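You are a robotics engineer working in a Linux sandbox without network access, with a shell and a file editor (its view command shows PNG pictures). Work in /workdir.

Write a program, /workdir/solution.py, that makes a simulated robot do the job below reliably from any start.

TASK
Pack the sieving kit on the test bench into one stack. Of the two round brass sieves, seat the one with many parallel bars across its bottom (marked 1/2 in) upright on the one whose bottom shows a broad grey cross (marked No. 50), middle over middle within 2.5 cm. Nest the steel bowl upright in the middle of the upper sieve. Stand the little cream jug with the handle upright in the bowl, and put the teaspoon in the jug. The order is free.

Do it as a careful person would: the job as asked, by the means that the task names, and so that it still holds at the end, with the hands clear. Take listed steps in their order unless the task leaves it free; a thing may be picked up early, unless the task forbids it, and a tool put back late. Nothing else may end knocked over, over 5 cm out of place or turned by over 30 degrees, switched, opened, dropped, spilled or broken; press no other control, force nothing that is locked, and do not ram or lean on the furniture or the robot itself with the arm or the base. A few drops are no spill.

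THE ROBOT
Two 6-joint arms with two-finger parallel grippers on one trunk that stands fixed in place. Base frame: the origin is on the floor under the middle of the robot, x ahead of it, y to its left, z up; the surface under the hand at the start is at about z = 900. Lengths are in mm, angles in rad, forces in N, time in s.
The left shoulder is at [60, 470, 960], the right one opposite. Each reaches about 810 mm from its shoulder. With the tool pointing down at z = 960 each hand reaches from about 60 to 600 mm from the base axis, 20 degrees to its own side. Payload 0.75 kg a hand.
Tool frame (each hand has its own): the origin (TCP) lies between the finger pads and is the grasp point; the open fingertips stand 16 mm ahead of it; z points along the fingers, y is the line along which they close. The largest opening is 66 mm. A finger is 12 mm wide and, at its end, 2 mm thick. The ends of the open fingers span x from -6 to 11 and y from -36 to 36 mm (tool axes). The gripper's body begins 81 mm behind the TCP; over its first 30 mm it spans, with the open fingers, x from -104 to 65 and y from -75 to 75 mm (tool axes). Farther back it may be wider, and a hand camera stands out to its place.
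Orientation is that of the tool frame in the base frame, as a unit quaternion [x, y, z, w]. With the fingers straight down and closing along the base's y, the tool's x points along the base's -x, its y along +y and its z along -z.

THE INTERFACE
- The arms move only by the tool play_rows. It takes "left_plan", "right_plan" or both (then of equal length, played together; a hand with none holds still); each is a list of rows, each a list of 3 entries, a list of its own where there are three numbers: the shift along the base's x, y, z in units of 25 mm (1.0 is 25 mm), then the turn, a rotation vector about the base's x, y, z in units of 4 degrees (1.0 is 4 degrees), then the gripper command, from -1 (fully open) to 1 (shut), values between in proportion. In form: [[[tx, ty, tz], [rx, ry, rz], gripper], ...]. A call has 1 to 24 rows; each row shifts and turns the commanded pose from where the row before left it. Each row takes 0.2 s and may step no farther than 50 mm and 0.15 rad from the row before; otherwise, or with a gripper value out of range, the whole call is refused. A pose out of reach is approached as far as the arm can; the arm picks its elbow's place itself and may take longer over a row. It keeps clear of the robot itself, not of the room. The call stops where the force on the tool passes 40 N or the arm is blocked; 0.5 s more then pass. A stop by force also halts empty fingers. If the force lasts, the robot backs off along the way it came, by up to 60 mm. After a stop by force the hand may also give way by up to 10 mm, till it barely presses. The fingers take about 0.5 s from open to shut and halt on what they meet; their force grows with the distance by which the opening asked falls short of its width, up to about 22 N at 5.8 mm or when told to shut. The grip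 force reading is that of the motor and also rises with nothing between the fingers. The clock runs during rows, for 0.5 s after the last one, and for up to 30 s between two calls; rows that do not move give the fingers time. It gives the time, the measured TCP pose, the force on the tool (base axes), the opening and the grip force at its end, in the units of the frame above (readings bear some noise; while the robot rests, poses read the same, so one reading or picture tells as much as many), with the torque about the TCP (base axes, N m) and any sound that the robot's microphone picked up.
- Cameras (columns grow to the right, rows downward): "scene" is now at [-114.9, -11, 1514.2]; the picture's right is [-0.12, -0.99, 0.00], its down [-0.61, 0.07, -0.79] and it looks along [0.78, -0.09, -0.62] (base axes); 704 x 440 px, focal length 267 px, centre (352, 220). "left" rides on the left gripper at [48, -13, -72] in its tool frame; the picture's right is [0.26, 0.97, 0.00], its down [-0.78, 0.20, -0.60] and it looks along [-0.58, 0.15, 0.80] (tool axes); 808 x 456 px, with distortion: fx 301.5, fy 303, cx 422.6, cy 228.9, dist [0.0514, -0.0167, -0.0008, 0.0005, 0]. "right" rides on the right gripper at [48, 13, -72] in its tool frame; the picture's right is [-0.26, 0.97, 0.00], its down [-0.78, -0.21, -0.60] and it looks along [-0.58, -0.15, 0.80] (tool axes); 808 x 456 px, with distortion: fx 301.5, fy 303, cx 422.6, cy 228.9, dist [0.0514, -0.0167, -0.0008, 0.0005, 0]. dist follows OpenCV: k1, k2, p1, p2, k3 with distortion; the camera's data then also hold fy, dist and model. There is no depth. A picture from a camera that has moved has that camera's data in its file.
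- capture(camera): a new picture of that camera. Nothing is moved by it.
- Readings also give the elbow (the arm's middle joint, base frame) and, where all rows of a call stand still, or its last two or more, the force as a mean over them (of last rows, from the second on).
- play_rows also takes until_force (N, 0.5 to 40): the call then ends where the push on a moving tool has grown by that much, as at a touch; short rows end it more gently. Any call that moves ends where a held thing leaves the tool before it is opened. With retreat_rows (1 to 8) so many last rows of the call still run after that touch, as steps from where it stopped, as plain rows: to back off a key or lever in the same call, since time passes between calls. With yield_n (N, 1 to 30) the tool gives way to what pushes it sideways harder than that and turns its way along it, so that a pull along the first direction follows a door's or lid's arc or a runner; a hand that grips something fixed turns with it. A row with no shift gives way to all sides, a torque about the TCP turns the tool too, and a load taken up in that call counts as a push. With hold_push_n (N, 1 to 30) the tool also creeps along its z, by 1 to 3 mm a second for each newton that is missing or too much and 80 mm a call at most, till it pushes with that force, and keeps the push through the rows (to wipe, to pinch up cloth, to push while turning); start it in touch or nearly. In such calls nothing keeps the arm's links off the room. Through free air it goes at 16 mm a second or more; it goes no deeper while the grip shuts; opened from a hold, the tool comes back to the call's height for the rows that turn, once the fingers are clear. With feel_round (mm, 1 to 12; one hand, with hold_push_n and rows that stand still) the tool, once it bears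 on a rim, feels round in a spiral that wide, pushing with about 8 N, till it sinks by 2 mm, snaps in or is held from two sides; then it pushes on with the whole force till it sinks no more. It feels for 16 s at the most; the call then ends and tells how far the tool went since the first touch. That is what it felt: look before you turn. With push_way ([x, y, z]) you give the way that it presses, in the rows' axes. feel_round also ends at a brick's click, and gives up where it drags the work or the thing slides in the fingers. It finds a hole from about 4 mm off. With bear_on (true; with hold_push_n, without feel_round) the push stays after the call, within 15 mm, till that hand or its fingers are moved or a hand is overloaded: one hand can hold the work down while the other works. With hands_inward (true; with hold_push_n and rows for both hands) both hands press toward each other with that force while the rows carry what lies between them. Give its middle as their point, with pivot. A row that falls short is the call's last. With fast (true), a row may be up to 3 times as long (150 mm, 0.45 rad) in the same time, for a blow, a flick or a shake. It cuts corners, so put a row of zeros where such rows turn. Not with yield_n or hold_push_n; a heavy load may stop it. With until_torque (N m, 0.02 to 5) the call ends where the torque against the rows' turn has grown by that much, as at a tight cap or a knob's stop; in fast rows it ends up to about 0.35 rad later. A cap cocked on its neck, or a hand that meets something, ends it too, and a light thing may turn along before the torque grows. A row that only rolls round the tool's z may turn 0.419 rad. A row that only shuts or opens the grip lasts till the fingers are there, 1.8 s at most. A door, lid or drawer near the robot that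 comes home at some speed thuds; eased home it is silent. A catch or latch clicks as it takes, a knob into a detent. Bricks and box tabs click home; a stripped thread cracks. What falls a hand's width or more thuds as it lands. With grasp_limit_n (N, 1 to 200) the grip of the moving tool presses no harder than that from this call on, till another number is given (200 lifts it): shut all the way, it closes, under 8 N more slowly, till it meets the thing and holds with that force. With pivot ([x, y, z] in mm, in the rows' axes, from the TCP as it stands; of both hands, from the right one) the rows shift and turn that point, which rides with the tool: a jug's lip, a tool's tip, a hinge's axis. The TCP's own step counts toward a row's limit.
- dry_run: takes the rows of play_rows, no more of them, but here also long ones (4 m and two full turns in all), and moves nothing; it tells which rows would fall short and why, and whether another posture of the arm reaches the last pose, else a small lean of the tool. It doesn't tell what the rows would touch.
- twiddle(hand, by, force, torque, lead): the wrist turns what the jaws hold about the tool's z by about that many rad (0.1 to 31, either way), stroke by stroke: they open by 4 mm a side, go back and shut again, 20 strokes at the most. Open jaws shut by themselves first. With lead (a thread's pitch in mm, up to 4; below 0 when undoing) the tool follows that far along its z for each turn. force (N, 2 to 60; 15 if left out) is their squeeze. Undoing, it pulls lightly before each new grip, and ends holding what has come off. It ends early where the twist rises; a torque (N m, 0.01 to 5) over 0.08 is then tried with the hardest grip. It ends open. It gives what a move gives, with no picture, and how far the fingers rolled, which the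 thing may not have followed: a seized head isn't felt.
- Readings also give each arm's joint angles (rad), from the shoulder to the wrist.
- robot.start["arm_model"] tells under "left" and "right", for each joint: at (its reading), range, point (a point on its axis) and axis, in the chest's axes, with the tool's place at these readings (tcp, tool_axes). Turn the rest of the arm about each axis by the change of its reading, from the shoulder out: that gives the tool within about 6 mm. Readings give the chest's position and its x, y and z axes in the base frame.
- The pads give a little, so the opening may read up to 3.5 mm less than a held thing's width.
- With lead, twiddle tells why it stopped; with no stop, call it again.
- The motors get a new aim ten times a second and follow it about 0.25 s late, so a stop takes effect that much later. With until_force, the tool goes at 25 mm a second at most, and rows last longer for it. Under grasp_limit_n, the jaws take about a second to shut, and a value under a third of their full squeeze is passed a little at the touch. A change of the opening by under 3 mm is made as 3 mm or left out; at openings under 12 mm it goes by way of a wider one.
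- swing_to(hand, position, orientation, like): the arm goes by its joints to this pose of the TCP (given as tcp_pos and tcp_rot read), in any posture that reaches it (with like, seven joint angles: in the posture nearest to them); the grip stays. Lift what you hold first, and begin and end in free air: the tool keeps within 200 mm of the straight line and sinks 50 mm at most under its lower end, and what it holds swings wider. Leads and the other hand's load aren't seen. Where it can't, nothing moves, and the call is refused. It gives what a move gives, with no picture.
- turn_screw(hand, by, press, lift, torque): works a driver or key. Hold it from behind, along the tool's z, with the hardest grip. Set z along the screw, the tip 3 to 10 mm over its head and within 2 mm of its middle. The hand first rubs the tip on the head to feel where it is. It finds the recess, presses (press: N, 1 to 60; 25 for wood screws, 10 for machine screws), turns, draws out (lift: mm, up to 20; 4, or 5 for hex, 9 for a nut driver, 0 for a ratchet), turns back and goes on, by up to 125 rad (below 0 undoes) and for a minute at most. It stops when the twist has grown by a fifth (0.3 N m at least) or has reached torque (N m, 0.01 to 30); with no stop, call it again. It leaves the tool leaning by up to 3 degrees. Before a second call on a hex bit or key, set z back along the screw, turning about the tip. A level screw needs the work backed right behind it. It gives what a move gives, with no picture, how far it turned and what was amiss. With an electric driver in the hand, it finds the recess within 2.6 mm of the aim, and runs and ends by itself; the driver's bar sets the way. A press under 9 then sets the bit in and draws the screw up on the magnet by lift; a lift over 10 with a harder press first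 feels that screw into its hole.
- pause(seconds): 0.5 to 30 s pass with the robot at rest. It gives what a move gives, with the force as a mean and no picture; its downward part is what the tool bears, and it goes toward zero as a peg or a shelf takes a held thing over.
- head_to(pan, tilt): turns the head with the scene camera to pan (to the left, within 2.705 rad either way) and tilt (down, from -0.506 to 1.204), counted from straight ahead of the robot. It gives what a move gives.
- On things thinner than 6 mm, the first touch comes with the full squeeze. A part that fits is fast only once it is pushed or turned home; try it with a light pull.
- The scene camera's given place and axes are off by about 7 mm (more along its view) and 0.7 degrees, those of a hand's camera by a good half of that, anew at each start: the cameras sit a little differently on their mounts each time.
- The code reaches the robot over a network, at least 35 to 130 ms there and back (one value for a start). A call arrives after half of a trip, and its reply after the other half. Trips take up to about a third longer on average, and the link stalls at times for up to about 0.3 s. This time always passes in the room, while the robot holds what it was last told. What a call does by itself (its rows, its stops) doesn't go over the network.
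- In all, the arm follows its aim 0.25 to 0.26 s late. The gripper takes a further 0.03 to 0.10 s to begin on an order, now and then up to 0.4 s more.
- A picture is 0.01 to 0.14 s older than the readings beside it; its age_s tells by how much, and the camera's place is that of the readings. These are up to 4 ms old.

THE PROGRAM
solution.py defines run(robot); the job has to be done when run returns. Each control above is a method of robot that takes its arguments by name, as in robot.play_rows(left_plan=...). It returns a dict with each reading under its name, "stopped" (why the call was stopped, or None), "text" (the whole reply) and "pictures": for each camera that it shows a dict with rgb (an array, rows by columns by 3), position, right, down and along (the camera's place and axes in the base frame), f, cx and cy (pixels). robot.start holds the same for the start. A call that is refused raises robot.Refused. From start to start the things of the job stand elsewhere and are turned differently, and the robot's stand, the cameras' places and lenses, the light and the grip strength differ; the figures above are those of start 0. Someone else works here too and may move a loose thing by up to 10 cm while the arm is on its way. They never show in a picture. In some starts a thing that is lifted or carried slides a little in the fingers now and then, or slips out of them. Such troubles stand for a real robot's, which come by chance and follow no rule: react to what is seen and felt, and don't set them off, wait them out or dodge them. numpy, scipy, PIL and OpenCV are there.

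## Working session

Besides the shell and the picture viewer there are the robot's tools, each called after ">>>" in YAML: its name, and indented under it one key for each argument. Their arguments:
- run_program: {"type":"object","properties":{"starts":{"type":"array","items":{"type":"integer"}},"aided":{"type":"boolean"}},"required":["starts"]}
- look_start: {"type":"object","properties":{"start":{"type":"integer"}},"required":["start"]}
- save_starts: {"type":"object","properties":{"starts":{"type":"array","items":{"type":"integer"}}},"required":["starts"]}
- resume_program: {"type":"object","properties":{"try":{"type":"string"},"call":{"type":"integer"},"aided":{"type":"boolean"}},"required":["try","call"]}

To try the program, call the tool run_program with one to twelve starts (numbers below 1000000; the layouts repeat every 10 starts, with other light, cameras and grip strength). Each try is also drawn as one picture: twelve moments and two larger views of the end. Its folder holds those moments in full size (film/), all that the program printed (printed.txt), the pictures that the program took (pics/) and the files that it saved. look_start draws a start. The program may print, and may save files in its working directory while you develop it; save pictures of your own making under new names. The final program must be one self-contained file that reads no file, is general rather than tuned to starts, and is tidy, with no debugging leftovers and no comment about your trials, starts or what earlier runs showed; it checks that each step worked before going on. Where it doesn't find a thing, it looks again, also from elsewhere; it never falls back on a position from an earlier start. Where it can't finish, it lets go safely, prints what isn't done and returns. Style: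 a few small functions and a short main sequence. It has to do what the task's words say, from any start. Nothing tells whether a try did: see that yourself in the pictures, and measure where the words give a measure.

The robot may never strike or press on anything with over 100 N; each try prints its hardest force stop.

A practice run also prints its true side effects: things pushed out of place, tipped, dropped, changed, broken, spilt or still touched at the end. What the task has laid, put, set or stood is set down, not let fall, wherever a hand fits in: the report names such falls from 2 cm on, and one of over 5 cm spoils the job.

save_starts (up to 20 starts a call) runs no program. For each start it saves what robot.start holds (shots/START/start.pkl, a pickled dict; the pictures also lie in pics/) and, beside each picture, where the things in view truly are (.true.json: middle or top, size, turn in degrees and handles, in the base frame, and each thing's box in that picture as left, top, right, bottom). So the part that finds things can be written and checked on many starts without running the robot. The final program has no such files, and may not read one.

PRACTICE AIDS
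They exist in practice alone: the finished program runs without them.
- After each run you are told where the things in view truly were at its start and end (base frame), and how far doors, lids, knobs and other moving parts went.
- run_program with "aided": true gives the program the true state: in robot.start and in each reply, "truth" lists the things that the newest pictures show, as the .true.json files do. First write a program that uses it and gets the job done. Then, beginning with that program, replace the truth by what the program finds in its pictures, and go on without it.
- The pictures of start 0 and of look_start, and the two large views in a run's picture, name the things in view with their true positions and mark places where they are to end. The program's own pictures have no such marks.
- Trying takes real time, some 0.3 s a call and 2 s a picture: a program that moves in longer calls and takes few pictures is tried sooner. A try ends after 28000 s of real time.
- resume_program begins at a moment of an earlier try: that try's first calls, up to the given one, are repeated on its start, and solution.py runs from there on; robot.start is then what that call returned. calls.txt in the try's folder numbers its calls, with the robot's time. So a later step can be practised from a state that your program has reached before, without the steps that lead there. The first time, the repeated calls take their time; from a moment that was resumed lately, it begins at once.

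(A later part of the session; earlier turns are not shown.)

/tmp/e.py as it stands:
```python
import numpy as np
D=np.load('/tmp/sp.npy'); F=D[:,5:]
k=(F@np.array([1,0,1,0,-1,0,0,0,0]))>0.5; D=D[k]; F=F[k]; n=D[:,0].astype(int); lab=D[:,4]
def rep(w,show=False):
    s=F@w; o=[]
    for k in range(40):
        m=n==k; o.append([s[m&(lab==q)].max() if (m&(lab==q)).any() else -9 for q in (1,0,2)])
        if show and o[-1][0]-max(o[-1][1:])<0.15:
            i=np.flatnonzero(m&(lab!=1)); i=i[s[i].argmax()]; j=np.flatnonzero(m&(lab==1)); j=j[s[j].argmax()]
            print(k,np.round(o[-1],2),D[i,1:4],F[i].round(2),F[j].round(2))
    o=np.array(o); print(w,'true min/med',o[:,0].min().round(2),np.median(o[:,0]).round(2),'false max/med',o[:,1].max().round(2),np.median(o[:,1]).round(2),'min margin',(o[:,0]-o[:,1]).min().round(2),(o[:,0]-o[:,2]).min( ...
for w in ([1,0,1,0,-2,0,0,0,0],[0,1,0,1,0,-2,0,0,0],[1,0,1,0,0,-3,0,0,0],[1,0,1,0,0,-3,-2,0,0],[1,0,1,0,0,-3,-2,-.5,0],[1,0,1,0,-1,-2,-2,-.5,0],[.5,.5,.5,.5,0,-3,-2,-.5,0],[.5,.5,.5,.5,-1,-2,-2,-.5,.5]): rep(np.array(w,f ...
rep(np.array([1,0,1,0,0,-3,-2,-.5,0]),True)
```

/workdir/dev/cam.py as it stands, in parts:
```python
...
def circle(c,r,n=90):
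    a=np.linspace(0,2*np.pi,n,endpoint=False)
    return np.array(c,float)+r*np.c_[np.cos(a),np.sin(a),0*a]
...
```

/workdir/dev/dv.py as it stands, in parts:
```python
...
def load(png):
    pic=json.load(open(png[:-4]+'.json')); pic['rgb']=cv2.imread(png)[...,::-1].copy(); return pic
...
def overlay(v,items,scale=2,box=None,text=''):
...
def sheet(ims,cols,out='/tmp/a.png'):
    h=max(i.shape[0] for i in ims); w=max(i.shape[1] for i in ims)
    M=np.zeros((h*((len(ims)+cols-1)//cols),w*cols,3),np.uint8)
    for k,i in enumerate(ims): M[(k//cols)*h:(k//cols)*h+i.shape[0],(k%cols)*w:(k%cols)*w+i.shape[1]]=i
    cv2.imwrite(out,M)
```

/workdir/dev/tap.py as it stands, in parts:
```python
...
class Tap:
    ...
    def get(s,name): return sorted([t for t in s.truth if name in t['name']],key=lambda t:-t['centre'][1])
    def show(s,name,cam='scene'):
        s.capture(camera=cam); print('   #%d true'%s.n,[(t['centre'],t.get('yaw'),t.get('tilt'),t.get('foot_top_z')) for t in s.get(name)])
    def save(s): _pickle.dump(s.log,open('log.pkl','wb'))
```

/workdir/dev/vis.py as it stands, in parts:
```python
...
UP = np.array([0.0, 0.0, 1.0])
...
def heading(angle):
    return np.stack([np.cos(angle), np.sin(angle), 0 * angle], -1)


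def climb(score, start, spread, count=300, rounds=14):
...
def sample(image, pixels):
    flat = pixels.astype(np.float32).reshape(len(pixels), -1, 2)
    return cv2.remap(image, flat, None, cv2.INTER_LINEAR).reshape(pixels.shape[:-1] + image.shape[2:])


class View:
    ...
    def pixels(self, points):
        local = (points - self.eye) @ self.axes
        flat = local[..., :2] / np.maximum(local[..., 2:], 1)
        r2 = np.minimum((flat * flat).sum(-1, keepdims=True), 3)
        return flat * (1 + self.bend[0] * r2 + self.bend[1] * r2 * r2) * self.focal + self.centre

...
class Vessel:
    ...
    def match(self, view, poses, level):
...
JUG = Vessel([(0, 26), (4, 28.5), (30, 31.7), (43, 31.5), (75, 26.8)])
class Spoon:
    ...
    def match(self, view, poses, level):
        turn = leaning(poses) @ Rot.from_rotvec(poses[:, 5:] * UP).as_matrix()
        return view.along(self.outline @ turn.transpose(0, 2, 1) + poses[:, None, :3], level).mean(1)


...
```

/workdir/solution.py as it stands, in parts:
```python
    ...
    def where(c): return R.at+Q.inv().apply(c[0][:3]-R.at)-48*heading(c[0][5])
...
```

```bash
cd /workdir; sed -i '/^for w in/,$d' /tmp/e.py; cat >> /tmp/e.py <<'E'
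for w in ([0,1,0,1,0,-2,-2,0,0],[0,1,0,1,0,-3,-2,0,0],[0,1,0,1,-2,0,-2,0,0],[0,1,0,1,-2,0,0,0,0],[0,1,0,1,-3,0,0,0,0],[0,1,0,1,-3,0,-1,0,0],[0,1,0,1,-2,-1,-1,0,0],[.5,.5,.5,.5,-3,0,-1,0,0],[.5,.5,.5,.5,-2,-1,-1,0,0]): rep(np.array(w,float))
rep(np.array([0,1,0,1,-2,-1,-1,0,0]),True)
E
python3 /tmp/e.py
```

```text
[ 0.  1.  0.  1.  0. -2. -2.  0.  0.] true min/med 1.14 1.48 false max/med 1.41 0.96 min margin -0.14 0.19
[ 0.  1.  0.  1.  0. -3. -2.  0.  0.] true min/med 1.03 1.39 false max/med 1.32 0.78 min margin -0.11 0.19
[ 0.  1.  0.  1. -2.  0. -2.  0.  0.] true min/med 0.88 1.33 false max/med 1.12 0.69 min margin -0.24 0.18
[ 0.  1.  0.  1. -2.  0.  0.  0.  0.] true min/med 1.13 1.39 false max/med 1.37 1.06 min margin -0.21 0.14
[ 0.  1.  0.  1. -3.  0.  0.  0.  0.] true min/med 0.87 1.24 false max/med 1.1 0.73 min margin -0.23 0.11
[ 0.  1.  0.  1. -3.  0. -1.  0.  0.] true min/med 0.74 1.21 false max/med 0.98 0.52 min margin -0.24 0.14
[ 0.  1.  0.  1. -2. -1. -1.  0.  0.] true min/med 0.94 1.28 false max/med 1.11 0.6 min margin -0.18 0.22
[ 0.5  0.5  0.5  0.5 -3.   0.  -1.   0.   0. ] true min/med 0.75 1.23 false max/med 1.02 0.56 min margin -0.27 0.13
[ 0.5  0.5  0.5  0.5 -2.  -1.  -1.   0.   0. ] true min/med 0.95 1.29 false max/med 1.15 0.65 min margin -0.2 0.21
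12 [1.08 0.97 0.71] [ 372. -400.   85.] [0.97 0.97 0.87 0.86 0.28 0.21 0.09 0.91 0.55] [0.79 0.72 0.89 0.84 0.18 0.09 0.03 0.42 0.24]
34 [0.94 1.11 0.71] [ 412. -421.  265.] [0.91 0.86 0.97 0.95 0.23 0.1  0.12 0.2  0.65] [0.88 0.86 0.81 0.81 0.27 0.07 0.13 0.53 0.57]
[ 0  1  0  1 -2 -1 -1  0  0] true min/med 0.94 1.28 false max/med 1.11 0.6 min margin -0.18 0.22
```

```bash
cd /workdir; cat > dev/t7.py <<'E'
from dv import *
from vis import *
HANDLE=np.array([(38,61),(45,61),(51,57),(54,50),(54,42),(53,34),(48,27)],float)
def handle_way(view,foot):
    body=np.median(sample(view.rgb,view.pixels(foot+heading(np.linspace(0,6,9))[None]*10+45*UP)),axis=(0,1))
    d=np.log((view.rgb+8)/(body+8))
    cream=np.exp(-np.square(np.minimum(d.mean(2),0)/.45)-np.square((d[...,0]-d[...,2])/.15)).astype(np.float32)
    ways=np.radians(np.arange(0,360,5.))
    pts=foot+heading(ways)[:,None]*HANDLE[:,:1]+UP*HANDLE[:,1:]
    s=sample(cream,view.pixels(pts))
    s=(s-np.maximum(np.roll(s,4,0),np.roll(s,-4,0))).clip(0).mean(1)
    return ways[s.argmax()],s
ims=[];o=''
for n in range(40):
    st=pickle.load(open('shots/%d/start.pkl'%n,'rb')); T=json.load(open('shots/%d/pics/000_scene.true.json'%n))['things']
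    v=View(st['pictures']['scene'],blur=(2,1.0,0.7)); t=[t for t in T if 'jug' in t['name']][0]
    c=np.array(t['centre'][:2])-13.5*heading(np.radians(t['yaw']))[:2]
    q=max((climb(lambda X,l:JUG.match(v,X,l),np.r_[c,900,0,0],[12,12,0,0,0],100,9) for _ in range(2)),key=lambda b:b[1])[0]
    a,s=handle_way(v,q[:3]); far=np.abs((np.arange(0,360,5.)-t['yaw']+180)%360-180)>25
    o+='%d:%d %.2f/%.2f  '%(n,(np.degrees(a)-t['yaw']+180)%360-180,s.max(),s[far].max())
    if n<20:
        u,w=v.pixels(q[:3]+40*UP); im=overlay(v,[(JUG,q)],6,(u-28,w-28,u+28,w+28),str(n))
        for p in v.pixels(q[:3]+heading(a)*HANDLE[:,:1]+UP*HANDLE[:,1:]): cv2.circle(im,(int((p[0]+.5-u+28)*6),int((p[1]+.5-w+28)*6)),2,(0,0,255),-1)
        ims.append(im)
print(o); sheet(ims[:10],5)
E
python3 dev/t7.py
```

```text
0:0 0.38/0.19  1:-3 0.45/0.13  2:-8 0.29/0.18  3:0 0.26/0.26  4:0 0.24/0.19  5:0 0.29/0.20  6:0 0.46/0.14  7:1 0.22/0.18  8:0 0.37/0.15  9:0 0.44/0.12  10:-55 0.18/0.18  11:-3 0.30/0.08  12:-3 0.45/0.14  13:0 0.39/0.27  14:-50 0.27/0.27  15:0 0.44/0.23  16:0 0.31/0.13  17:1 0.37/0.11  18:0 0.36/0.12  19:10 0.29/0.14  20:0 0.45/0.15  21:-3 0.53/0.17  22:2 0.30/0.25  23:0 0.29/0.18  24:0 0.35/0.21  25:0 0.46/0.16  26:0 0.41/0.15  27:-4 0.40/0.19  28:0 0.19/0.06  29:0 0.36/0.12  30:0 0.32/0.14  31:-3 0.42/0.16  32:-3 0.33/0.17  33:0 0.44/0.14  34:15 0.24/0.22  35:0 0.34/0.11  36:-5 0.34/0.13  37:1 0.20/0.17  38:0 0.38/0.15  39:0 0.25/0.07  
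```

View /tmp/a.png

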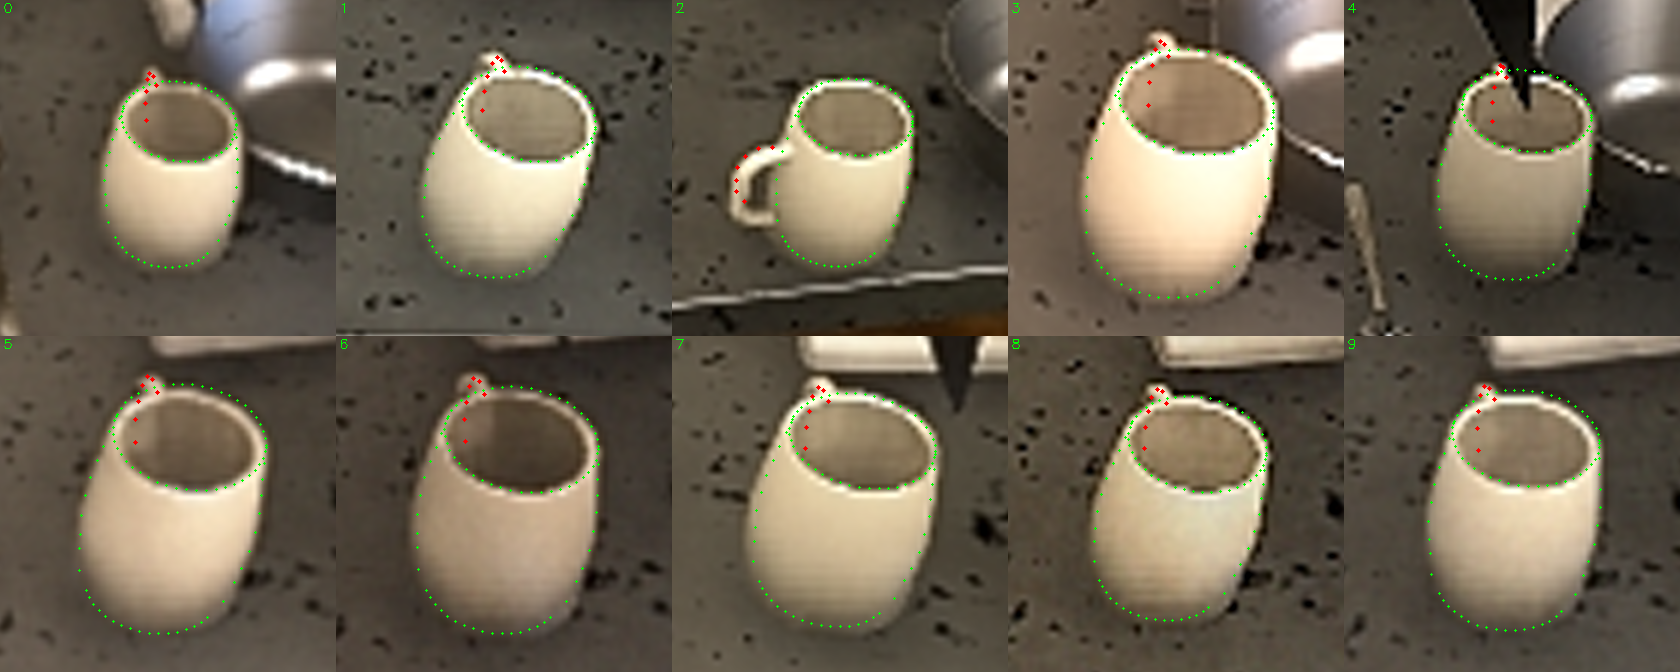

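```bash
cd /workdir; cat > dev/sol.py <<'E'
"""Packs the sieving kit into one stack: spoon in jug, sieve on sieve, bowl in sieve, jug in bowl.

Things are found by matching their outlines to the edges in a picture: roughly with the head's camera,
then closely with the camera of the hand that takes them. The other hand's camera watches each setting down.
A pose is the foot of a thing (x, y, z), its lean (about x, about y) and its heading, in mm and rad.
"""
import itertools
from collections import namedtuple

import cv2
import numpy as np
from scipy.spatial.transform import Rotation as Rot

BENCH = 900.0
UP = np.array([0.0, 0.0, 1.0])
DOWN = Rot.from_quat([0, 1, 0, 0])
REACH = 570.0  # comfortable distance from shoulder to wrist
WRIST = 200.0  # from wrist to TCP
RNG = np.random.default_rng(0)
note = print


class Setback(Exception):
    """A step did not work and has to begin again with a new look."""


def heading(angle):
    return np.stack([np.cos(angle), np.sin(angle), 0 * angle], -1)


def bearing(vector):
    return np.arctan2(vector[1], vector[0])


def apart(a, b):
    return np.linalg.norm((a - b)[..., :2], axis=-1)


def upright(foot, way=0.0):
    return np.r_[foot[:3], 0, 0, way]


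def leaning(poses):
    return Rot.from_rotvec(poses[..., 3:] * [1, 1, 0])


def tool(yaw, tilt=0.0, lean=0.0):
    """Fingers down, closing across yaw, tilted forward along yaw and leant to its left."""
    return Rot.from_euler('ZXY', [yaw, lean, -tilt]) * DOWN


# Seeing

def sample(image, pixels):
    flat = pixels.astype(np.float32).reshape(len(pixels), -1, 2)
    parts = [cv2.remap(image, flat[k:k + 30000], None, cv2.INTER_LINEAR) for k in range(0, len(flat), 30000)]
    return np.concatenate(parts).reshape(pixels.shape[:-1] + image.shape[2:])


class View:
    """A picture with its camera, and the direction of its edges from coarse to fine."""

    def __init__(self, picture, eye, axes, blurs, hidden=()):
        self.rgb, self.eye, self.axes = picture['rgb'], eye, axes
        self.focal = np.array([picture['f'], picture.get('fy', picture['f'])])
        self.centre = np.array([picture['cx'], picture['cy']])
        self.bend = picture.get('dist', (0, 0))[:2]
        image = cv2.GaussianBlur(np.sqrt(self.rgb.astype(np.float32) / 255), (0, 0), 0.7)
        gx, gy = cv2.Sobel(image, -1, 1, 0) / 8, cv2.Sobel(image, -1, 0, 1) / 8
        field = np.dstack([(gx * gx - gy * gy).sum(2), (2 * gx * gy).sum(2)])
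        field /= (gx * gx + gy * gy).sum(2, keepdims=True) + 0.02 ** 2
        for points in hidden:
            cv2.fillConvexPoly(field, cv2.convexHull(self.pixels(points).astype(np.int32)), (0, 0))
        self.edges = [cv2.GaussianBlur(field, (0, 0), blur) for blur in blurs]

    def pixels(self, points):
        local = (points - self.eye) @ self.axes
        flat = local[..., :2] / np.maximum(local[..., 2:], 1)
        r2 = np.minimum((flat * flat).sum(-1, keepdims=True), 3)
        return flat * (1 + self.bend[0] * r2 + self.bend[1] * r2 * r2) * self.focal + self.centre

    def along(self, lines, level):
        """For each piece of the lines, how clearly an edge runs along it (-1 to 1)."""
        uv = self.pixels(lines)
        du, dv = np.moveaxis(np.diff(uv, axis=-2), -1, 0)
        edge = sample(self.edges[level], (uv[..., 1:, :] + uv[..., :-1, :]) / 2)
        return (edge[..., 0] * (dv * dv - du * du) - edge[..., 1] * 2 * du * dv) / (du * du + dv * dv + 1e-6)


def camera(picture):
    axes = np.array([picture['right'], picture['down'], picture['along']], float).T
    return np.array(picture['position'], float), axes


def placed(points, poses):
    turn = (leaning(poses) * Rot.from_rotvec(poses[:, 5:] * UP)).as_matrix()
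    return points @ turn.transpose(0, 2, 1) + poses[:, None, :3]


class Vessel:
    """A round thing, given by its radius over its height; its outline is the rim, two flanks and the foot."""
    spread = np.array([6, 6, 8, 0.05, 0.05, 0])

    def __init__(self, name, profile, flanks, least):
        z, r = np.array(profile, float).T
        self.name, self.flanks, self.least = name, flanks, least
        self.height, self.rim, self.radius = z[-1], r[-1], r.max()
        self.z = np.linspace(0, self.height, 11)
        self.r = np.interp(self.z, z, r)
        self.slope = np.gradient(self.r, self.z)

    def match(self, view, poses, level):
        turn = leaning(poses).as_matrix()
        eye = np.einsum('nji,nj->ni', turn, view.eye - poses[:, :3])
        near, distance = np.arctan2(eye[:, 1:2], eye[:, :1]), np.hypot(eye[:, :1], eye[:, 1:2])
        graze = (self.r + self.slope * (eye[:, 2:] - self.z)) / distance
        half = np.arccos(np.clip(graze, -1, 1))
        flank = (np.abs(graze[:, 1:]) < 1) * self.flanks * self.height / self.rim
        curves = [(near + np.linspace(-np.pi, np.pi, 49), self.rim, self.height, np.ones((len(poses), 48))),
                  (near + half, self.r, self.z, flank), (near - half, self.r, self.z, flank),
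                  (near + half[:, :1] * np.linspace(-1, 1, 17), self.r[0], 0, half[:, :1] * np.full(16, self.flanks))]
        total = weight = 0
        for angle, r, z, share in curves:
            points = heading(angle) * np.reshape(r, (-1, 1)) + UP * np.reshape(z, (-1, 1))
            total = total + (view.along(points @ turn.transpose(0, 2, 1) + poses[:, None, :3], level) * share).sum(1)
            weight = weight + share.sum(1)
        return total / weight


def stroke(start, end, side, count):
    return np.c_[np.linspace(start, end, count), np.full(count, side), np.full(count, 7)]


def oval(length, width, angles):
    return np.c_[46 + length * np.cos(angles), width * np.sin(angles), np.full(len(angles), 9)]


class Spoon:
    """The teaspoon lying on the bench, its scoop toward its heading."""
    name, least, height, radius = 'teaspoon', 0.25, 14, 15
    spread = np.array([3, 3, 5, 0.01, 0.01, 0.04])
    handle = np.array([(18, 2, 12), (5, 2.4, 13), (-10, 3, 12), (-25, 3.6, 10), (-40, 4.2, 8), (-52, 4.4, 6),
                       (-64, 4.4, 4), (-68, 3.3, 3), (-70, 0, 3)])
    handle = np.r_[handle, handle[-2::-1] * [1, -1, 1]]
    scoop = oval(24, 14.5, np.linspace(-2.9, 2.9, 25))

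    def match(self, view, poses, level):
        parts = [view.along(placed(part, poses), level).mean(1) for part in (self.handle, self.scoop)]
        return (np.mean(parts, 0) + np.min(parts, 0)) / 2


SIEVE = Vessel('sieve', [(0, 100), (52, 100)], 0.7, 0.3)
BOWL = Vessel('bowl', [(0, 50), (6, 58), (61, 77)], 0.2, 0.3)
JUG = Vessel('jug', [(0, 26), (4, 28.5), (30, 31.7), (43, 31.5), (75, 26.8)], 0.7, 0.3)
SPOON = Spoon()


def climb(score, start, spread, count=250, rounds=15):
    """Cross-entropy search for the best score(trials, level), from coarse edges to fine ones."""
    best = mean = start
    cov = np.diag(np.square(spread))
    for k in range(rounds):
        trials = RNG.multivariate_normal(mean, cov, count)
        trials[0] = best
        scores = score(trials, 3 * k // rounds)
        elite = trials[np.argsort(-scores)[:count // 10]]
        best, mean, cov = elite[0], elite.mean(0), 0.3 * cov + 0.7 * np.cov(elite.T)
    return best, scores.max()


def grid(pose, xs, ys, ways=(0,)):
    return pose + np.stack(np.meshgrid(xs, ys, [0], [0], [0], ways), -1).reshape(-1, 6)


def peaks(poses, scores, count, distance):
    found = []
    while len(found) < count and len(poses):
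        found.append(poses[scores.argmax()])
        keep = apart(poses, found[-1]) > distance
        poses, scores = poses[keep], scores[keep]
    return found


def find(view, shape, guess, reach, ways=(0,), loose=1.0):
    """The pose within reach of the guess at which the shape fits the picture best."""
    def score(poses, level):
        rise, lean = (poses[:, 2] - guess[2]) / 60, np.linalg.norm(poses[:, 3:5] - guess[3:5], axis=1) / 0.5
        return shape.match(view, poses, level) - 0.3 * (rise ** 2 + lean ** 2) / loose ** 2

    steps = np.arange(-reach, reach + 1, 4)
    poses = grid(guess, steps, steps, ways)
    scores = np.concatenate([score(poses[k:k + 5000], 0) for k in range(0, len(poses), 5000)])
    fits = [climb(score, start, shape.spread * loose) for start in peaks(poses, scores, 6, 8)]
    pose, quality = max(fits, key=lambda fit: fit[1])
    note('    find', shape.name, 'q %.2f' % quality, 'off', np.round(pose[:3] - guess[:3], 1), 'lean', np.degrees(pose[3:]).round(1),
         'n', sum(f[1] > quality - 0.03 for f in fits))
    view.fits = getattr(view, 'fits', []) + [(shape, pose)]
    if quality < shape.least:
        raise Setback(f'the {shape.name} is not where it was expected')
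    return pose


def bench_grid(step, taken, margin):
    poses = grid(upright(BENCH * UP), np.arange(300, 610, step), np.arange(-540, 480, step))
    for shape, pose in taken:
        poses = poses[apart(poses, pose) > shape.radius + margin]
    return poses


def scan(view, shape, taken):
    """The best place for the shape on the bench, clear of the things already found."""
    poses = bench_grid(5, taken, shape.radius - 25)
    starts = peaks(poses, shape.match(view, poses, 1), 4, 30)
    fits = [climb(lambda p, level: shape.match(view, p, level), start, [4, 4, 0, 0, 0, 0], 100, 6) for start in starts]
    pose, quality = max(fits, key=lambda fit: fit[1])
    note('    scan', shape.name, pose[:2].round(), sorted([round(float(f[1]), 2) for f in fits])[::-1])
    view.fits = getattr(view, 'fits', []) + [(shape, pose)]
    if quality < 0.4:
        raise Setback(f'no {shape.name} in sight')
    return pose


def scan_spoon(view, taken):
    """Likely places of the spoon: a line and an oval that are lighter or warmer than the plain bench round them."""
    ground = np.log(cv2.medianBlur(view.rgb, 21) + np.float32(8))
    change = np.log(cv2.GaussianBlur(view.rgb.astype(np.float32), (0, 0), 0.5) + 8) - ground
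    warmth = cv2.GaussianBlur(change[..., 0] - change[..., 2], (0, 0), 0.7)
    shine = np.clip(np.maximum(change.mean(2) / 0.25, warmth / 0.15), 0, 1)
    marks = np.maximum(shine, np.clip(-change.mean(2) / 0.4, 0, 1))
    scoop = np.r_[oval(17, 10, np.linspace(0, 5.65, 10)), stroke(36, 56, 0, 3)]
    around = np.r_[stroke(-66, 10, 13, 8), stroke(-66, 10, -13, 8), stroke(-100, -82, 0, 3),
                   oval(35, 24, np.linspace(-2.2, 2.2, 11))]
    places, found = bench_grid(3.5, taken, 8), []
    for way in np.radians(np.arange(0, 360, 5)):
        def seen(image, points, poses):
            return sample(image, view.pixels(placed(points, upright(0 * UP, way)[None]) + poses[:, None, :3]))

        line = seen(shine, stroke(-66, 18, 0, 12), places).mean(1)
        best = np.argsort(-line)[:1500]
        poses = places[best] + upright(0 * UP, way)
        shade = seen(ground, around, poses)
        uneven = np.abs(shade - np.median(shade, 1, keepdims=True)).mean((1, 2))
        scores = line[best] + seen(shine, scoop, poses).mean(1) - 2 * seen(marks, around, poses).mean(1) - 2 * uneven
        found.append(np.c_[poses, scores])
    found = np.concatenate(found)
    found = found[found[:, 6] > 0.6]
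    best = peaks(found, found[:, 6], 3, 60)
    note('    scan spoon', [(p[:2].round(), np.degrees(p[5]).round(), p[6].round(2)) for p in best])
    return [pose[:6] for pose in best]


def floor_contrast(view, sieve):
    """How much the sieve's bottom varies in broad patches: much for the cross, little for the bars."""
    floor = grid(upright(4 * UP), np.arange(-96, 97, 2), np.arange(-96, 97, 2))[:, :3].reshape(97, 97, 3)
    ray = view.eye - sieve[:3] - floor
    seen = (apart(floor, 0) < 88) & (apart(floor + ray * 48 / ray[..., 2:], 0) < 90)
    grey = np.log(sample(view.rgb, view.pixels(floor + sieve[:3])).mean(-1) + 5.0)
    broad = cv2.GaussianBlur(grey * seen, (0, 0), 3.5) / (cv2.GaussianBlur(1.0 * seen, (0, 0), 3.5) + 1e-6)
    return broad[seen].std()


def handle_way(view, jug):
    """The direction in which a loop of the jug's own colour stands out from it."""
    body = np.median(sample(view.rgb, view.pixels(jug[:3] + 45 * UP + 10 * heading(np.arange(7.0)))), 0)
    change = np.log((view.rgb + 8.0) / (body + 8))
    cream = np.exp(-(np.minimum(change.mean(2), 0) / 0.45) ** 2 - ((change[..., 0] - change[..., 2]) / 0.15) ** 2)
    loop = np.array([(38, 0, 60), (45, 0, 60), (51, 0, 55), (54, 0, 46), (54, 0, 36), (53, 0, 26), (46, 0, 20)])
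    poses = grid(upright(jug), [0], [0], np.radians(np.arange(0, 360, 5)))
    seen = sample(cream, view.pixels(placed(loop, poses)))
    stands_out = (seen - np.maximum(np.roll(seen, 4, 0), np.roll(seen, -4, 0))).clip(0).mean(1)
    return poses[stands_out.argmax(), 5]


# Moving

class Arm:
    """One arm with its hand camera. Its pictures correct the camera's seat and the tool's read orientation."""
    finger = np.array([(16.1, 42.9, -12.5), (9.8, 33, 14.8), (0, 33, 14.8), (-13.9, 37, -22.5)])
    finger_bulk = np.array([(12, -1, 17), (-2, -1, 17), (20, 12, -12), (26, 60, -45), (-24, 2, -45), (-24, 60, -45)])

    def __init__(self, robot, name, readings):
        self.robot, self.name, self.readings = robot, name, readings
        self.shoulder = np.array([60, 470 if name == 'left' else -470, 960.0])
        self.opening, self.skew = 66, Rot.identity()
        self.seat, self.finger_edges = np.zeros(3), []
        self.calibrate(robot.start['pictures'][name])

    @property
    def at(self):
        return np.array(self.readings[self.name + '_tcp_pos'], float)

    @property
    def turn(self):
        return self.skew * Rot.from_quat(self.readings[self.name + '_tcp_rot'])

    @property
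    def gap(self):
        return self.readings[self.name + '_finger_gap']

    def move(self, to=None, turn=None, opening=None, step=35, rest=0, **options):
        """One straight move from where the tool is; False if it was stopped."""
        shift = np.zeros(3) if to is None else to - self.at
        spin = np.zeros(3) if turn is None else self.skew.inv().apply((turn * self.turn.inv()).as_rotvec())
        self.opening = self.opening if opening is None else opening
        grip = 1 - self.opening / 33
        count = int(np.clip(np.ceil(max(np.linalg.norm(shift) / step, np.linalg.norm(spin) / 0.14)), 1, 24 - rest))
        rows = [[list(shift / count / 25), list(np.degrees(spin) / count / 4), grip]] * count
        rows += [[[0, 0, 0], [0, 0, 0], grip]] * rest
        self.readings.update(self.robot.play_rows(**{self.name + '_plan': rows}, **options))
        return not self.readings['stopped']

    def go(self, to, turn=None, within=6, **options):
        """Moves, and makes up for what the soft joints leave undone."""
        turn = self.turn if turn is None else turn
        for _ in range(4):
            if not self.move(to, turn, **options):
                raise Setback(self.readings['stopped'])
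            if np.linalg.norm(to - self.at) < within and (turn * self.turn.inv()).magnitude() < within / 100:
                return

    def touch_down(self, depth):
        """Sinks until the tool, or what it holds, bears on something."""
        return not self.move(self.at - depth * UP, step=4, until_force=6)

    def park(self):
        home = self.shoulder + [190, 0, 200]
        if self.at[2] < 1080:
            self.move(np.r_[self.at[:2], 1100])
        if apart(self.at, home) > 30:
            self.move(home, DOWN, opening=66, step=45)

    def view(self, picture, seat, hidden=()):
        eye, axes = camera(picture)
        eye = self.at + self.skew.apply(eye - self.at) + self.turn.apply(seat)
        return View(picture, eye, self.skew.as_matrix() @ axes, (6, 3, 1.2), hidden)

    def calibrate(self, picture):
        """Finds the camera's seat from the open fingers' outline, which stays put from picture to picture."""
        view = self.view(picture, np.zeros(3))
        self.finger_edges.append(view.edges)
        view.edges = np.mean(self.finger_edges, 0)
        steps = np.r_[np.linspace(0, 1, 13, False), np.linspace(1, 2, 6, False), np.linspace(2, 3, 14)]
        edge = np.stack([np.interp(steps, range(4), axis) for axis in self.finger.T], -1)
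        outline, axes = np.stack([edge, edge * [1, -1, 1]]), self.turn.as_matrix().T

        def score(seats, level):
            return view.along((outline - seats[:, None, None]) @ axes + self.at, level).mean((1, 2))

        self.seat, q = max((climb(score, start, [5, 5, 5]) for start in (self.seat, np.zeros(3))), key=lambda fit: fit[1])
        note('    seat', self.name, self.seat.round(1), round(q, 2))

    def look(self):
        picture = self.robot.capture(camera=self.name)['pictures'][self.name]
        if self.gap > 64 and len(self.finger_edges) < 4:
            self.calibrate(picture)
        bulk = self.finger_bulk + [0, self.gap / 2, 0]
        view = self.view(picture, self.seat, [self.at + self.turn.apply(bulk * [1, side, 1]) for side in (1, -1)])
        VIEWS.append(view)
        return view

    def sight(self, shape, guess, reach, ways=(0,)):
        """Finds a standing thing; the lean that it seems to have is taken as the tool's own error."""
        pose = find(self.look(), shape, upright(guess, guess[5]), reach, ways)
        level = leaning(pose).inv()
        if (level * self.skew).magnitude() > 0.25:
            raise Setback(f'the {shape.name} does not stand upright')
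        self.skew = level * self.skew
        return upright(self.at + level.apply(pose[:3] - self.at), pose[5])


VIEWS = []


class Grip(namedtuple('Grip', 'offset tilt lean opening')):
    """How a hand holds a thing: the TCP's offset from its foot (forward, left, up) and the tool's slant."""

    def pose(self, foot, yaw):
        return foot[:3] + Rot.from_rotvec(yaw * UP).apply(self.offset), tool(yaw, self.tilt, self.lean)


def awkwardness(arm, grip, foot, yaw, rise, obstacles):
    """A cost for stretching, twisting, coming from the bench's crowded back, or nearing the obstacles."""
    at, turn = grip.pose(foot, yaw)
    half = grip.opening / 2
    hull = np.array([(5, half + 3, 15), (12, half + 10, -5), (-8, half + 10, -5), (18, half + 18, -25),
                     (-15, half + 18, -25), (27, half + 27, -55), (-27, half + 27, -55), (28, 77, -81), (-28, 77, -81),
                     (28, 40, -81), (-28, 40, -81), (28, 0, -81), (-28, 0, -81), (62, 20, -72), (-115, 30, -100)])
    points = at + turn.apply(np.r_[hull, hull * [1, -1, 1]])
    depth = max([0] + [np.minimum(radius - apart(points, top), top[2] - points[:, 2]).max() + 8
                       for top, radius in obstacles])
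    stretch = np.linalg.norm(at + rise * UP - turn.apply(WRIST * UP) - arm.shoulder) - REACH
    twist = np.angle(np.exp(1j * (yaw - bearing(at - arm.shoulder))))
    behind = (at[0] - foot[0] + apart(at, foot)) / 30
    return depth / 2 + max(stretch, 0) / 4 + twist ** 2 / 2 + twist ** 6 / 50 + behind + 3 * grip.tilt


def plan(arm, grips, start, goal, carry, obstacles, yaws=np.radians(np.arange(-180, 180, 10))):
    """The best grip, with the yaws for taking the thing and for setting it down."""
    def options(grip):
        take = min((awkwardness(arm, grip, start, yaw, carry - start[2], obstacles), yaw) for yaw in yaws)
        put = min((awkwardness(arm, grip, goal, yaw, carry - goal[2], ()), yaw)
                  for yaw in np.radians(np.arange(-180, 180, 10)))
        return take[0] + put[0], grip, take[1], put[1]

    best = min(map(options, grips), key=lambda option: option[0])
    note('    plan %.1f' % best[0], best[1].offset, np.degrees([best[1].tilt, best[2], best[3]]).round())
    return best[1:]


def rim_grips(radius, height, lean):
    return [Grip((0, side * radius, height), tilt, -side * lean, 40)
            for side, tilt in itertools.product((1, -1), np.radians([0, 15, 30]))]


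GRIPS = {SIEVE: rim_grips(99, 30, 0.17), BOWL: rim_grips(73, 50, 0.31),
         JUG: [Grip((2, 0, 58), tilt, 0, 66) for tilt in np.radians([35, 40, 45])]}


# The job

class Job:
    def __init__(self, robot):
        self.robot, readings = robot, dict(robot.start)
        self.arms = [Arm(robot, name, readings) for name in ('left', 'right')]
        self.where = {}

    def hands_for(self, pose):
        return sorted(self.arms, key=lambda arm: apart(arm.shoulder, pose[:3]))

    def overview(self, attempt):
        for arm in self.arms:
            arm.park()
        self.robot.head_to(pan=[-0.1, -0.3, 0.1][attempt % 3], tilt=0.8)
        picture = self.robot.capture(camera='scene')['pictures']['scene']
        view = View(picture, *camera(picture), (2, 1.2, 0.7))
        VIEWS.append(view)
        return view

    def survey(self, attempt):
        view = self.overview(attempt)
        first = scan(view, SIEVE, [])
        sieves = sorted([first, scan(view, SIEVE, [(SIEVE, first)])], key=lambda pose: floor_contrast(view, pose))
        taken = [(SIEVE, pose) for pose in sieves]
        for shape in (JUG, BOWL):
            taken.append((shape, scan(view, shape, taken)))
        taken[2][1][5] = handle_way(view, taken[2][1])
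        self.where = dict(zip(('bars', 'cross', 'jug', 'bowl'), taken))
        return view

    def obstacles(self, but):
        return [(pose[:3] + shape.height * UP, shape.radius) for name, (shape, pose) in self.where.items() if name != but]

    def spoon_into_jug(self, attempt):
        view = self.survey(attempt)
        spoon, jug = scan_spoon(view, self.where.values())[0], self.where['jug'][1]
        arm = self.hands_for(spoon)[0]

        def plan_spoon(spoon):
            hold = spoon[:3] - 44 * heading(spoon[5])
            grips = [Grip((0, 0, 15), tilt, 0, 24) for tilt in np.radians([0, 10, 20, 30, 40])]
            return plan(arm, grips, hold, jug, BENCH + 205, self.obstacles(None), spoon[5] + np.array([0, np.pi]))

        grip, take, put = plan_spoon(spoon)
        arm.go(jug[:3] + 150 * UP - (40 + 150 * np.tan(grip.tilt)) * heading(take), tool(take, grip.tilt), within=12)
        jug = arm.sight(JUG, jug, 110)
        arm.go(spoon[:3] + 125 * UP - (35 + 125 * np.tan(grip.tilt)) * heading(take), tool(take, grip.tilt), within=12)
        spoon = arm.sight(SPOON, upright(np.r_[spoon[:2], jug[2]], spoon[5]), 60, np.radians(np.arange(-16, 17, 4)))
        grip, take, put = plan_spoon(spoon)
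        for height in (45, 20):
            turn = tool(take, grip.tilt)
            at = spoon[:3] - 44 * heading(spoon[5]) - turn.apply([5, 0, 15])
            arm.go(at + height * UP, turn, within=3, opening=30 if height > 30 else 24)
            if height > 30:
                spoon = arm.sight(SPOON, spoon, 12)
        note('touch', arm.touch_down(45))
        floor = arm.at
        arm.move(opening=0, rest=6, grasp_limit_n=2)
        arm.move(floor + 70 * UP + 20 * heading(spoon[5]), step=12)
        arm.go(floor + 205 * UP + 20 * heading(spoon[5]), step=15, within=8)
        self.robot.show('spoon')
        turn = tool(put, grip.tilt)
        tips = turn.apply([5, 0, 12])
        over = np.r_[jug[:2] - tips[:2], floor[2] + 205]
        arm.go(over - 45 * heading(put), turn, step=15)
        jug = arm.sight(JUG, jug, 110)
        over = np.r_[jug[:2] - tips[:2], floor[2] + 205]
        arm.go(over, turn, step=15, within=3)
        self.robot.show('spoon')
        arm.look()
        arm.go(over - 60 * UP, step=12, within=4)
        self.robot.show('spoon')
        arm.go(over - 88 * UP + 38 * heading(put), step=8)
        self.robot.show('spoon')
        arm.move(opening=30, rest=3, grasp_limit_n=200)
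        arm.go(arm.at + 50 * UP - 20 * heading(put), opening=66, within=12)
        arm.go(jug[:3] + 200 * UP - (50 + 200 * np.tan(grip.tilt)) * heading(put), within=12)
        arm.sight(JUG, jug, 30)
        self.robot.show('spoon')
        self.spoon_way = put

    def stack(self, name, base_name, seat, carry):
        shape, pose = self.where[name]
        base_shape, base = self.where[base_name]
        arm, watcher = self.hands_for(pose)
        goal = base[:3] + seat * UP
        obstacles = self.obstacles(name)
        if shape is JUG:
            obstacles += [(pose[:3] + 46 * heading(pose[5]) + 62 * UP, 14), (pose[:3] + 40 * heading(self.spoon_way) + 130 * UP, 20)]
        grip, take, put = plan(arm, GRIPS[shape], pose, goal, carry, obstacles)
        way = bearing(base[:3] - watcher.shoulder)
        watcher.go(goal - 190 * heading(way) + 215 * UP, tool(way, 0.52), within=15)
        seen_base = watcher.sight(base_shape, base, 110)
        back, up = (75, 105) if shape is JUG else (85 + 100 * grip.tilt, 170)
        arm.go(pose[:3] - back * heading(take) + (up + 60) * UP, tool(take, grip.tilt), within=20)
        arm.go(pose[:3] - back * heading(take) + up * UP, tool(take, grip.tilt), within=12)
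        pose = arm.sight(shape, pose, 110)
        at, turn = grip.pose(pose, take)
        if shape is JUG:
            arm.go(at - turn.apply(55 * UP), turn, within=3)
            pose = arm.sight(shape, pose, 12)
            at, turn = grip.pose(pose, take)
        else:
            arm.go(at - turn.apply(90 * UP), turn, within=12)
        arm.go(at - turn.apply(45 * UP), turn, within=3 if shape is JUG else 6, opening=grip.opening)
        arm.go(at, turn, within=4, step=12)
        arm.look()
        arm.move(opening=0, rest=4)
        self.robot.show(shape.name)
        held = Rot.from_rotvec((put - take) * UP).apply(pose[:3] - arm.at)
        arm.go(at + (carry - BENCH) * UP, turn, step=15, within=8)
        self.robot.show(shape.name)
        arm.go(np.r_[goal[:2], carry] - held, grip.pose(goal, put)[1], step=20, within=8)
        want = seen_base[:3] + seat * UP - (6 * heading(pose[5] + put - take) if shape is JUG else 0)
        shift = seen_base[:3] - base[:3]
        for height in (carry - goal[2], 25, 25):
            seen = find(watcher.look(), shape, upright(arm.at + held + shift), 32, loose=1.5)
            shift = seen[:3] - arm.at - held
            self.robot.show(shape.name)
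            note('   off', (seen[:3] - want).round(1))
            if height == 25 and apart(seen[:3], want) < 4:
                break
            arm.go(arm.at + want + height * UP - seen[:3], step=12, within=3)
        note('touch', arm.touch_down(seen[2] - want[2] + 30))
        seen = find(watcher.look(), shape, upright(want), 24, loose=1.5)
        self.robot.show(shape.name)
        arm.move(opening=66 if shape is JUG else 22, rest=3)
        arm.go(arm.at - arm.turn.apply(70 * UP), step=12, within=12)
        arm.park()
        seen = find(watcher.look(), shape, upright(want), 40)
        note('   end off', (seen[:3] - seen_base[:3]).round(1))
        self.robot.show(shape.name)
        self.where[name] = shape, upright(seen[:3] - seen_base[:3] + base[:3])


def run(robot):
    job = Job(robot)
    job.spoon_into_jug(0)
    job.stack('bars', 'cross', 52, BENCH + 95)
    job.stack('bowl', 'bars', 4, BENCH + 160)
    job.stack('jug', 'bowl', 2, BENCH + 145)
    job.overview(0)
E
cat > dev/wrap.py <<'E'
import sys; sys.path.insert(0,'/workdir/dev')
import traceback, sol, dv, cv2
from tap import Tap
def run(robot):
    robot=Tap(robot); out=open('notes.txt','w',buffering=1)
    so=sys.stdout; sys.stdout=out
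    try: sol.run(robot)
    except Exception: traceback.print_exc(file=out); print(traceback.format_exc()[-300:],file=so)
    sys.stdout=so
    robot.save()
    for k,v in enumerate(sol.VIEWS): cv2.imwrite('v%02d.jpg'%k,dv.overlay(v,getattr(v,'fits',[]),1,None,str(k)))
E
cp dev/wrap.py solution.py; cd dev; python3 -c "import sol"
```

```text
(no output)
```

>>> run_program:
  starts: [0]
  aided: true

```text
start 0: the program ran to its end; ended at 6 s after 4 calls; force stops 0; side effects: none; picture: runs/010_start0/film.png
truly, at the start (base frame, mm): test sieve middle [447.0, 255.0, 926.0], turned 179.0 degrees; test sieve middle [450.0, 13.0, 926.0], turned 0.0 degrees; weighing bowl middle [445.0, -297.0, 930.0], turned 0.0 degrees; creamer jug middle [412.0, -200.0, 937.0], turned 0.0 degrees; teaspoon middle [410.0, -115.0, 907.0], turned 0.0 degrees; gauge plunger middle [655.0, -50.0, 1093.0], slid to -0.0 (shut 0.0, open 75.0); bench balance tare key middle [549.0, -405.0, 938.0], slid to -0.0 (shut 0.0, open 3.0); hot plate dial middle [584.0, 235.0, 939.0], turned to 0.0 degrees (shut 0.0, open 140.0)
truly, at the end (base frame, mm): test sieve middle [447.0, 255.0, 926.0], turned 179.0 degrees; test sieve middle [450.0, 13.0, 926.0], turned 0.0 degrees; weighing bowl middle [445.0, -297.0, 930.0], turned 0.0 degrees; creamer jug middle [412.0, -200.0, 937.0], turned 0.0 degrees; teaspoon middle [410.0, -115.0, 907.0], turned 0.0 degrees; pan of damp stone middle [410.0, 490.0, 952.0], turned -87.0 degrees; pan of damp stone middle [410.0, 490.0, 917.0], turned -90.0 degrees; tin of asphalt binder middle [410.0, 660.0, 927.0], turned 0.0 degrees; sample cup middle [560.0, 490.0, 955.0], turned 0.0 degrees; bench balance tare key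 middle [549.0, -405.0, 938.0], slid to -0.0 (shut 0.0, open 3.0); asphalt core middle [410.0, 770.0, 931.0], turned 0.0 degrees; sample oven door middle [495.0, 823.0, 1137.0], turned to 0.0 degrees (shut 0.0, open 110.0)
truly, parts that move: gauge plunger slides from 0 (shut) to 75 (open) mm: -0 at the start, -0 to -0 on the way, -0 at the end; bench balance tare key slides from 0 (shut) to 3 (open) mm: -0 at the start, -0 to -0 on the way, -0 at the end; hot plate dial turns from 0 (shut) to 140 (open) degrees: 0 at the start, 0 to 0 on the way, 0 at the end; sample oven power switch turns from -12 (shut) to 12 (open) degrees: -12 at the start, -12 to -12 on the way, -12 at the end; sample oven door turns from 0 (shut) to 110 (open) degrees: 0 at the start, 0 to 0 on the way, 0 at the end
 (at[0] - foot[0] + apart(at, foot)) / 30
                                ~~~~~^^^^^^^^^^
  File "/workdir/dev/sol.py", line 36, in apart
    return np.linalg.norm((a - b)[..., :2], axis=-1)
                           ~~^~~
ValueError: operands could not be broadcast together with shapes (3,) (6,)
```

```bash
cd /workdir; python3 - <<'E'
s=open('dev/sol.py').read()
s=s.replace("return np.linalg.norm((a - b)[..., :2], axis=-1)","return np.linalg.norm(a[..., :2] - b[..., :2], axis=-1)")
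s=s.replace("seen = (apart(floor, 0) < 88) & (apart(floor + ray * 48 / ray[..., 2:], 0) < 90)","seen = (apart(floor, UP) < 88) & (apart(floor + ray * 48 / ray[..., 2:], UP) < 90)")
open('dev/sol.py','w').write(s)
E
cat > dev/mock.py <<'E'
import sys; sys.path.insert(0,'/workdir/dev')
import sol, pickle, numpy as np
from scipy.spatial.transform import Rotation as Rot
class Mock:
    class Refused(Exception): pass
    def __init__(s,n): s.start=pickle.load(open('/workdir/shots/%d/start.pkl'%n,'rb')); s.r={k:v for k,v in s.start.items() if k!='pictures'}; s.calls=0; s.worst=0
    def head_to(s,**k): return s.r
    def show(s,*a): pass
    def capture(s,camera): return dict(pictures=s.start['pictures'])
    def play_rows(s,**k):
        s.calls+=1; s.r['stopped']=None
        for h in('left','right'):
            for t,w,g in k.get(h+'_plan',[]):
                assert np.linalg.norm(t)<=2 and np.radians(np.linalg.norm(w)*4)<=0.15,(t,w)
                s.r[h+'_tcp_pos']=np.array(s.r[h+'_tcp_pos'])+25*np.array(t); R=Rot.from_rotvec(np.radians(w)*4)*Rot.from_quat(s.r[h+'_tcp_rot']); s.r[h+'_tcp_rot']=R.as_quat(); s.r[h+'_finger_gap']=max((1-g)*33,5)
                d=np.linalg.norm(s.r[h+'_tcp_pos']-R.apply([0,0,200])-[60,470 if h=='left' else -470,960])
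                if d>590 and d>s.worst: s.worst=d; s.where=(h,s.calls,s.r[h+'_tcp_pos'].round(),round(d))
        if 'until_force' in k: s.r['stopped']='touch'
        return s.r
sol.find=lambda view,shape,guess,*a,**k: guess.copy()
sol.Arm.calibrate=lambda *a:None
sol.note=lambda *a: print(*a,end=' |') if 'plan' in a[0] else None
for n in map(int,sys.argv[1:]):
    m=Mock(n); print(n,end='')
    try: sol.run(m)
    except sol.Setback as e: print('SETBACK',e,end='')
    print(m.calls,getattr(m,'where',''))
E
python3 dev/mock.py 0 1 2 3 4 5 6 7 8 9
```

```text
0    plan 2.5 (0, 0, 15) [20.  0. 40.] |    plan 2.5 (0, 0, 15) [20.  0. 40.] |    plan 0.7 (0, -99, 30) [   0.  -80. -100.] |    plan 3.8 (0, 73, 50) [30. 70. 90.] |    plan 4.9 (2, 0, 58) [45. 40. 50.] |63 ('left', 31, array([ 345.,   40., 1100.]), 597)
1    plan 2.5 (0, 0, 15) [20.  0. 40.] |    plan 2.5 (0, 0, 15) [20.  0. 40.] |    plan 0.5 (0, -99, 30) [  0. -80. -90.] |    plan 3.9 (0, 73, 50) [ 30.  70. 100.] |    plan 4.9 (2, 0, 58) [45. 40. 60.] |63 ('left', 31, array([ 320.,   39., 1100.]), 593)
2    plan 3.1 (0, 0, 15) [20.  0. 30.] |    plan 3.1 (0, 0, 15) [20.  0. 30.] |    plan 1.5 (0, -99, 30) [   0.  -80. -120.] |    plan 3.9 (0, 73, 50) [30. 70. 80.] |    plan 4.7 (2, 0, 58) [40. 30. 50.] |63 ('left', 31, array([ 370.,   47., 1100.]), 598)
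3    plan 2.4 (0, 0, 15) [20.  0. 40.] |    plan 2.4 (0, 0, 15) [20.  0. 40.] |    plan 0.5 (0, -99, 30) [  0. -80. -90.] |    plan 3.6 (0, 73, 50) [30. 70. 80.] |    plan 6.1 (2, 0, 58) [40. 80. 60.] |63 ('left', 31, array([ 305.,   27., 1100.]), 595)
4SETBACK no bowl in sight2 
5    plan 5.1 (0, 0, 15) [ 20. 355.  40.] |    plan 5.1 (0, 0, 15) [ 20. 355.  40.] |    plan 0.8 (0, -99, 30) [   0.  -80. -110.] |    plan 1.5 (0, 73, 50) [  0.  70. 120.] |    plan 3.9 (2, 0, 58) [35. 40. 60.] |63 ('left', 31, array([ 307.,   24., 1100.]), 590)
6    plan 1.4 (0, 0, 15) [ 0.  0. 30.] |    plan 1.4 (0, 0, 15) [ 0.  0. 30.] |    plan 1.0 (0, -99, 30) [   0.  -80. -110.] |    plan 1.7 (0, 73, 50) [  0.  60. 120.] |    plan 3.9 (2, 0, 58) [35. 40. 50.] |63 ('left', 31, array([ 313.,   12., 1100.]), 602)
7    plan 3.4 (0, 0, 15) [30.  0. 30.] |    plan 3.4 (0, 0, 15) [30.  0. 30.] |    plan 0.9 (0, -99, 30) [   0.  -70. -100.] |    plan 14.9 (0, 73, 50) [ 30.  70. 100.] |    plan 19.0 (2, 0, 58) [ 45. -10.  50.] |63 ('right', 56, array([ 503.,   58., 1103.]), 617)
8    plan 0.3 (0, 0, 15) [ 0.  0. 30.] |    plan 0.3 (0, 0, 15) [ 0.  0. 30.] |    plan 0.7 (0, -99, 30) [   0.  -80. -110.] |    plan 1.2 (0, 73, 50) [  0.  60. 110.] |    plan 3.9 (2, 0, 58) [35. 40. 60.] |63 
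9    plan 2.4 (0, 0, 15) [20.  0. 30.] |    plan 2.4 (0, 0, 15) [20.  0. 30.] |    plan 2.6 (0, -99, 30) [  15.  -80. -110.] |    plan 4.0 (0, 73, 50) [30. 60. 90.] |    plan 4.9 (2, 0, 58) [45. 30. 50.] |63 ('left', 31, array([ 397.,   43., 1100.]), 591)
```

>>> run_program:
  starts: [0]
  aided: true

```text
start 0: the program ran to its end; ended at 26 s after 16 calls; force stops 0; side effects: teaspoon on the floor; picture: runs/011_start0/film.png
truly, at the start (base frame, mm): test sieve middle [447.0, 255.0, 926.0], turned 179.0 degrees; test sieve middle [450.0, 13.0, 926.0], turned 0.0 degrees; weighing bowl middle [445.0, -297.0, 930.0], turned 0.0 degrees; creamer jug middle [412.0, -200.0, 937.0], turned 0.0 degrees; teaspoon middle [410.0, -115.0, 907.0], turned 0.0 degrees; gauge plunger middle [655.0, -50.0, 1093.0], slid to -0.0 (shut 0.0, open 75.0); bench balance tare key middle [549.0, -405.0, 938.0], slid to -0.0 (shut 0.0, open 3.0); hot plate dial middle [584.0, 235.0, 939.0], turned to 0.0 degrees (shut 0.0, open 140.0)
truly, at the end (base frame, mm): test sieve middle [447.0, 255.0, 926.0], turned 179.0 degrees; test sieve middle [450.0, 13.0, 926.0], turned 0.0 degrees; weighing bowl middle [445.0, -297.0, 930.0], turned 0.0 degrees; creamer jug middle [412.0, -200.0, 937.0], turned 0.0 degrees; teaspoon middle [325.0, -184.0, 13.0], turned -47.0 degrees; pan of damp stone middle [410.0, 490.0, 952.0], turned -87.0 degrees; gauge plunger middle [655.0, -50.0, 1093.0], slid to -0.0 (shut 0.0, open 75.0); pan of damp stone middle [410.0, 490.0, 917.0], turned -90.0 degrees; core height gauge middle [680.0, -50.0, 1040.0], turned -90.0 degrees; tin of asphalt binder middle [410.0, 660.0, 927.0], turned 0.0 degrees; bench balance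 tare key middle [549.0, -405.0, 938.0], slid to -0.0 (shut 0.0, open 3.0); sample cup middle [560.0, 490.0, 955.0], turned 0.0 degrees; bench balance middle [660.0, -340.0, 929.0], turned -90.0 degrees; bags drawer middle [490.0, -150.0, 696.0], slid to -0.0 (shut 0.0, open 368.0); asphalt core middle [410.0, 770.0, 931.0], turned 0.0 degrees; hot plate dial middle [584.0, 235.0, 939.0], turned to 0.0 degrees (shut 0.0, open 140.0)
truly, parts that move: gauge plunger slides from 0 (shut) to 75 (open) mm: -0 at the start, -0 to -0 on the way, -0 at the end; bench balance tare key slides from 0 (shut) to 3 (open) mm: -0 at the start, -0 to -0 on the way, -0 at the end; hot plate dial turns from 0 (shut) to 140 (open) degrees: 0 at the start, 0 to 0 on the way, 0 at the end; sample oven power switch turns from -12 (shut) to 12 (open) degrees: -12 at the start, -12 to -12 on the way, -12 at the end; sample oven door turns from 0 (shut) to 110 (open) degrees: 0 at the start, 0 to 0 on the way, 0 at the end; bags drawer slides from 0 (shut) to 368 (open) mm: 0 at the start, 0 to 0 on the way, -0 at the end
 step=15, within=8)
    ~~~~~~^^^^^^^^^^^^^^^^^^^^^^^^^^^^^^^^^^^^^^^^^^^^^^^^^^^^^^^^^^^^^^
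  File "/workdir/dev/sol.py", line 317, in go
    raise Setback(self.readings['stopped'])
sol.Setback: stopped in row 8 (right hand): the held thing left the tool; the commanded pose is now the measured one
```

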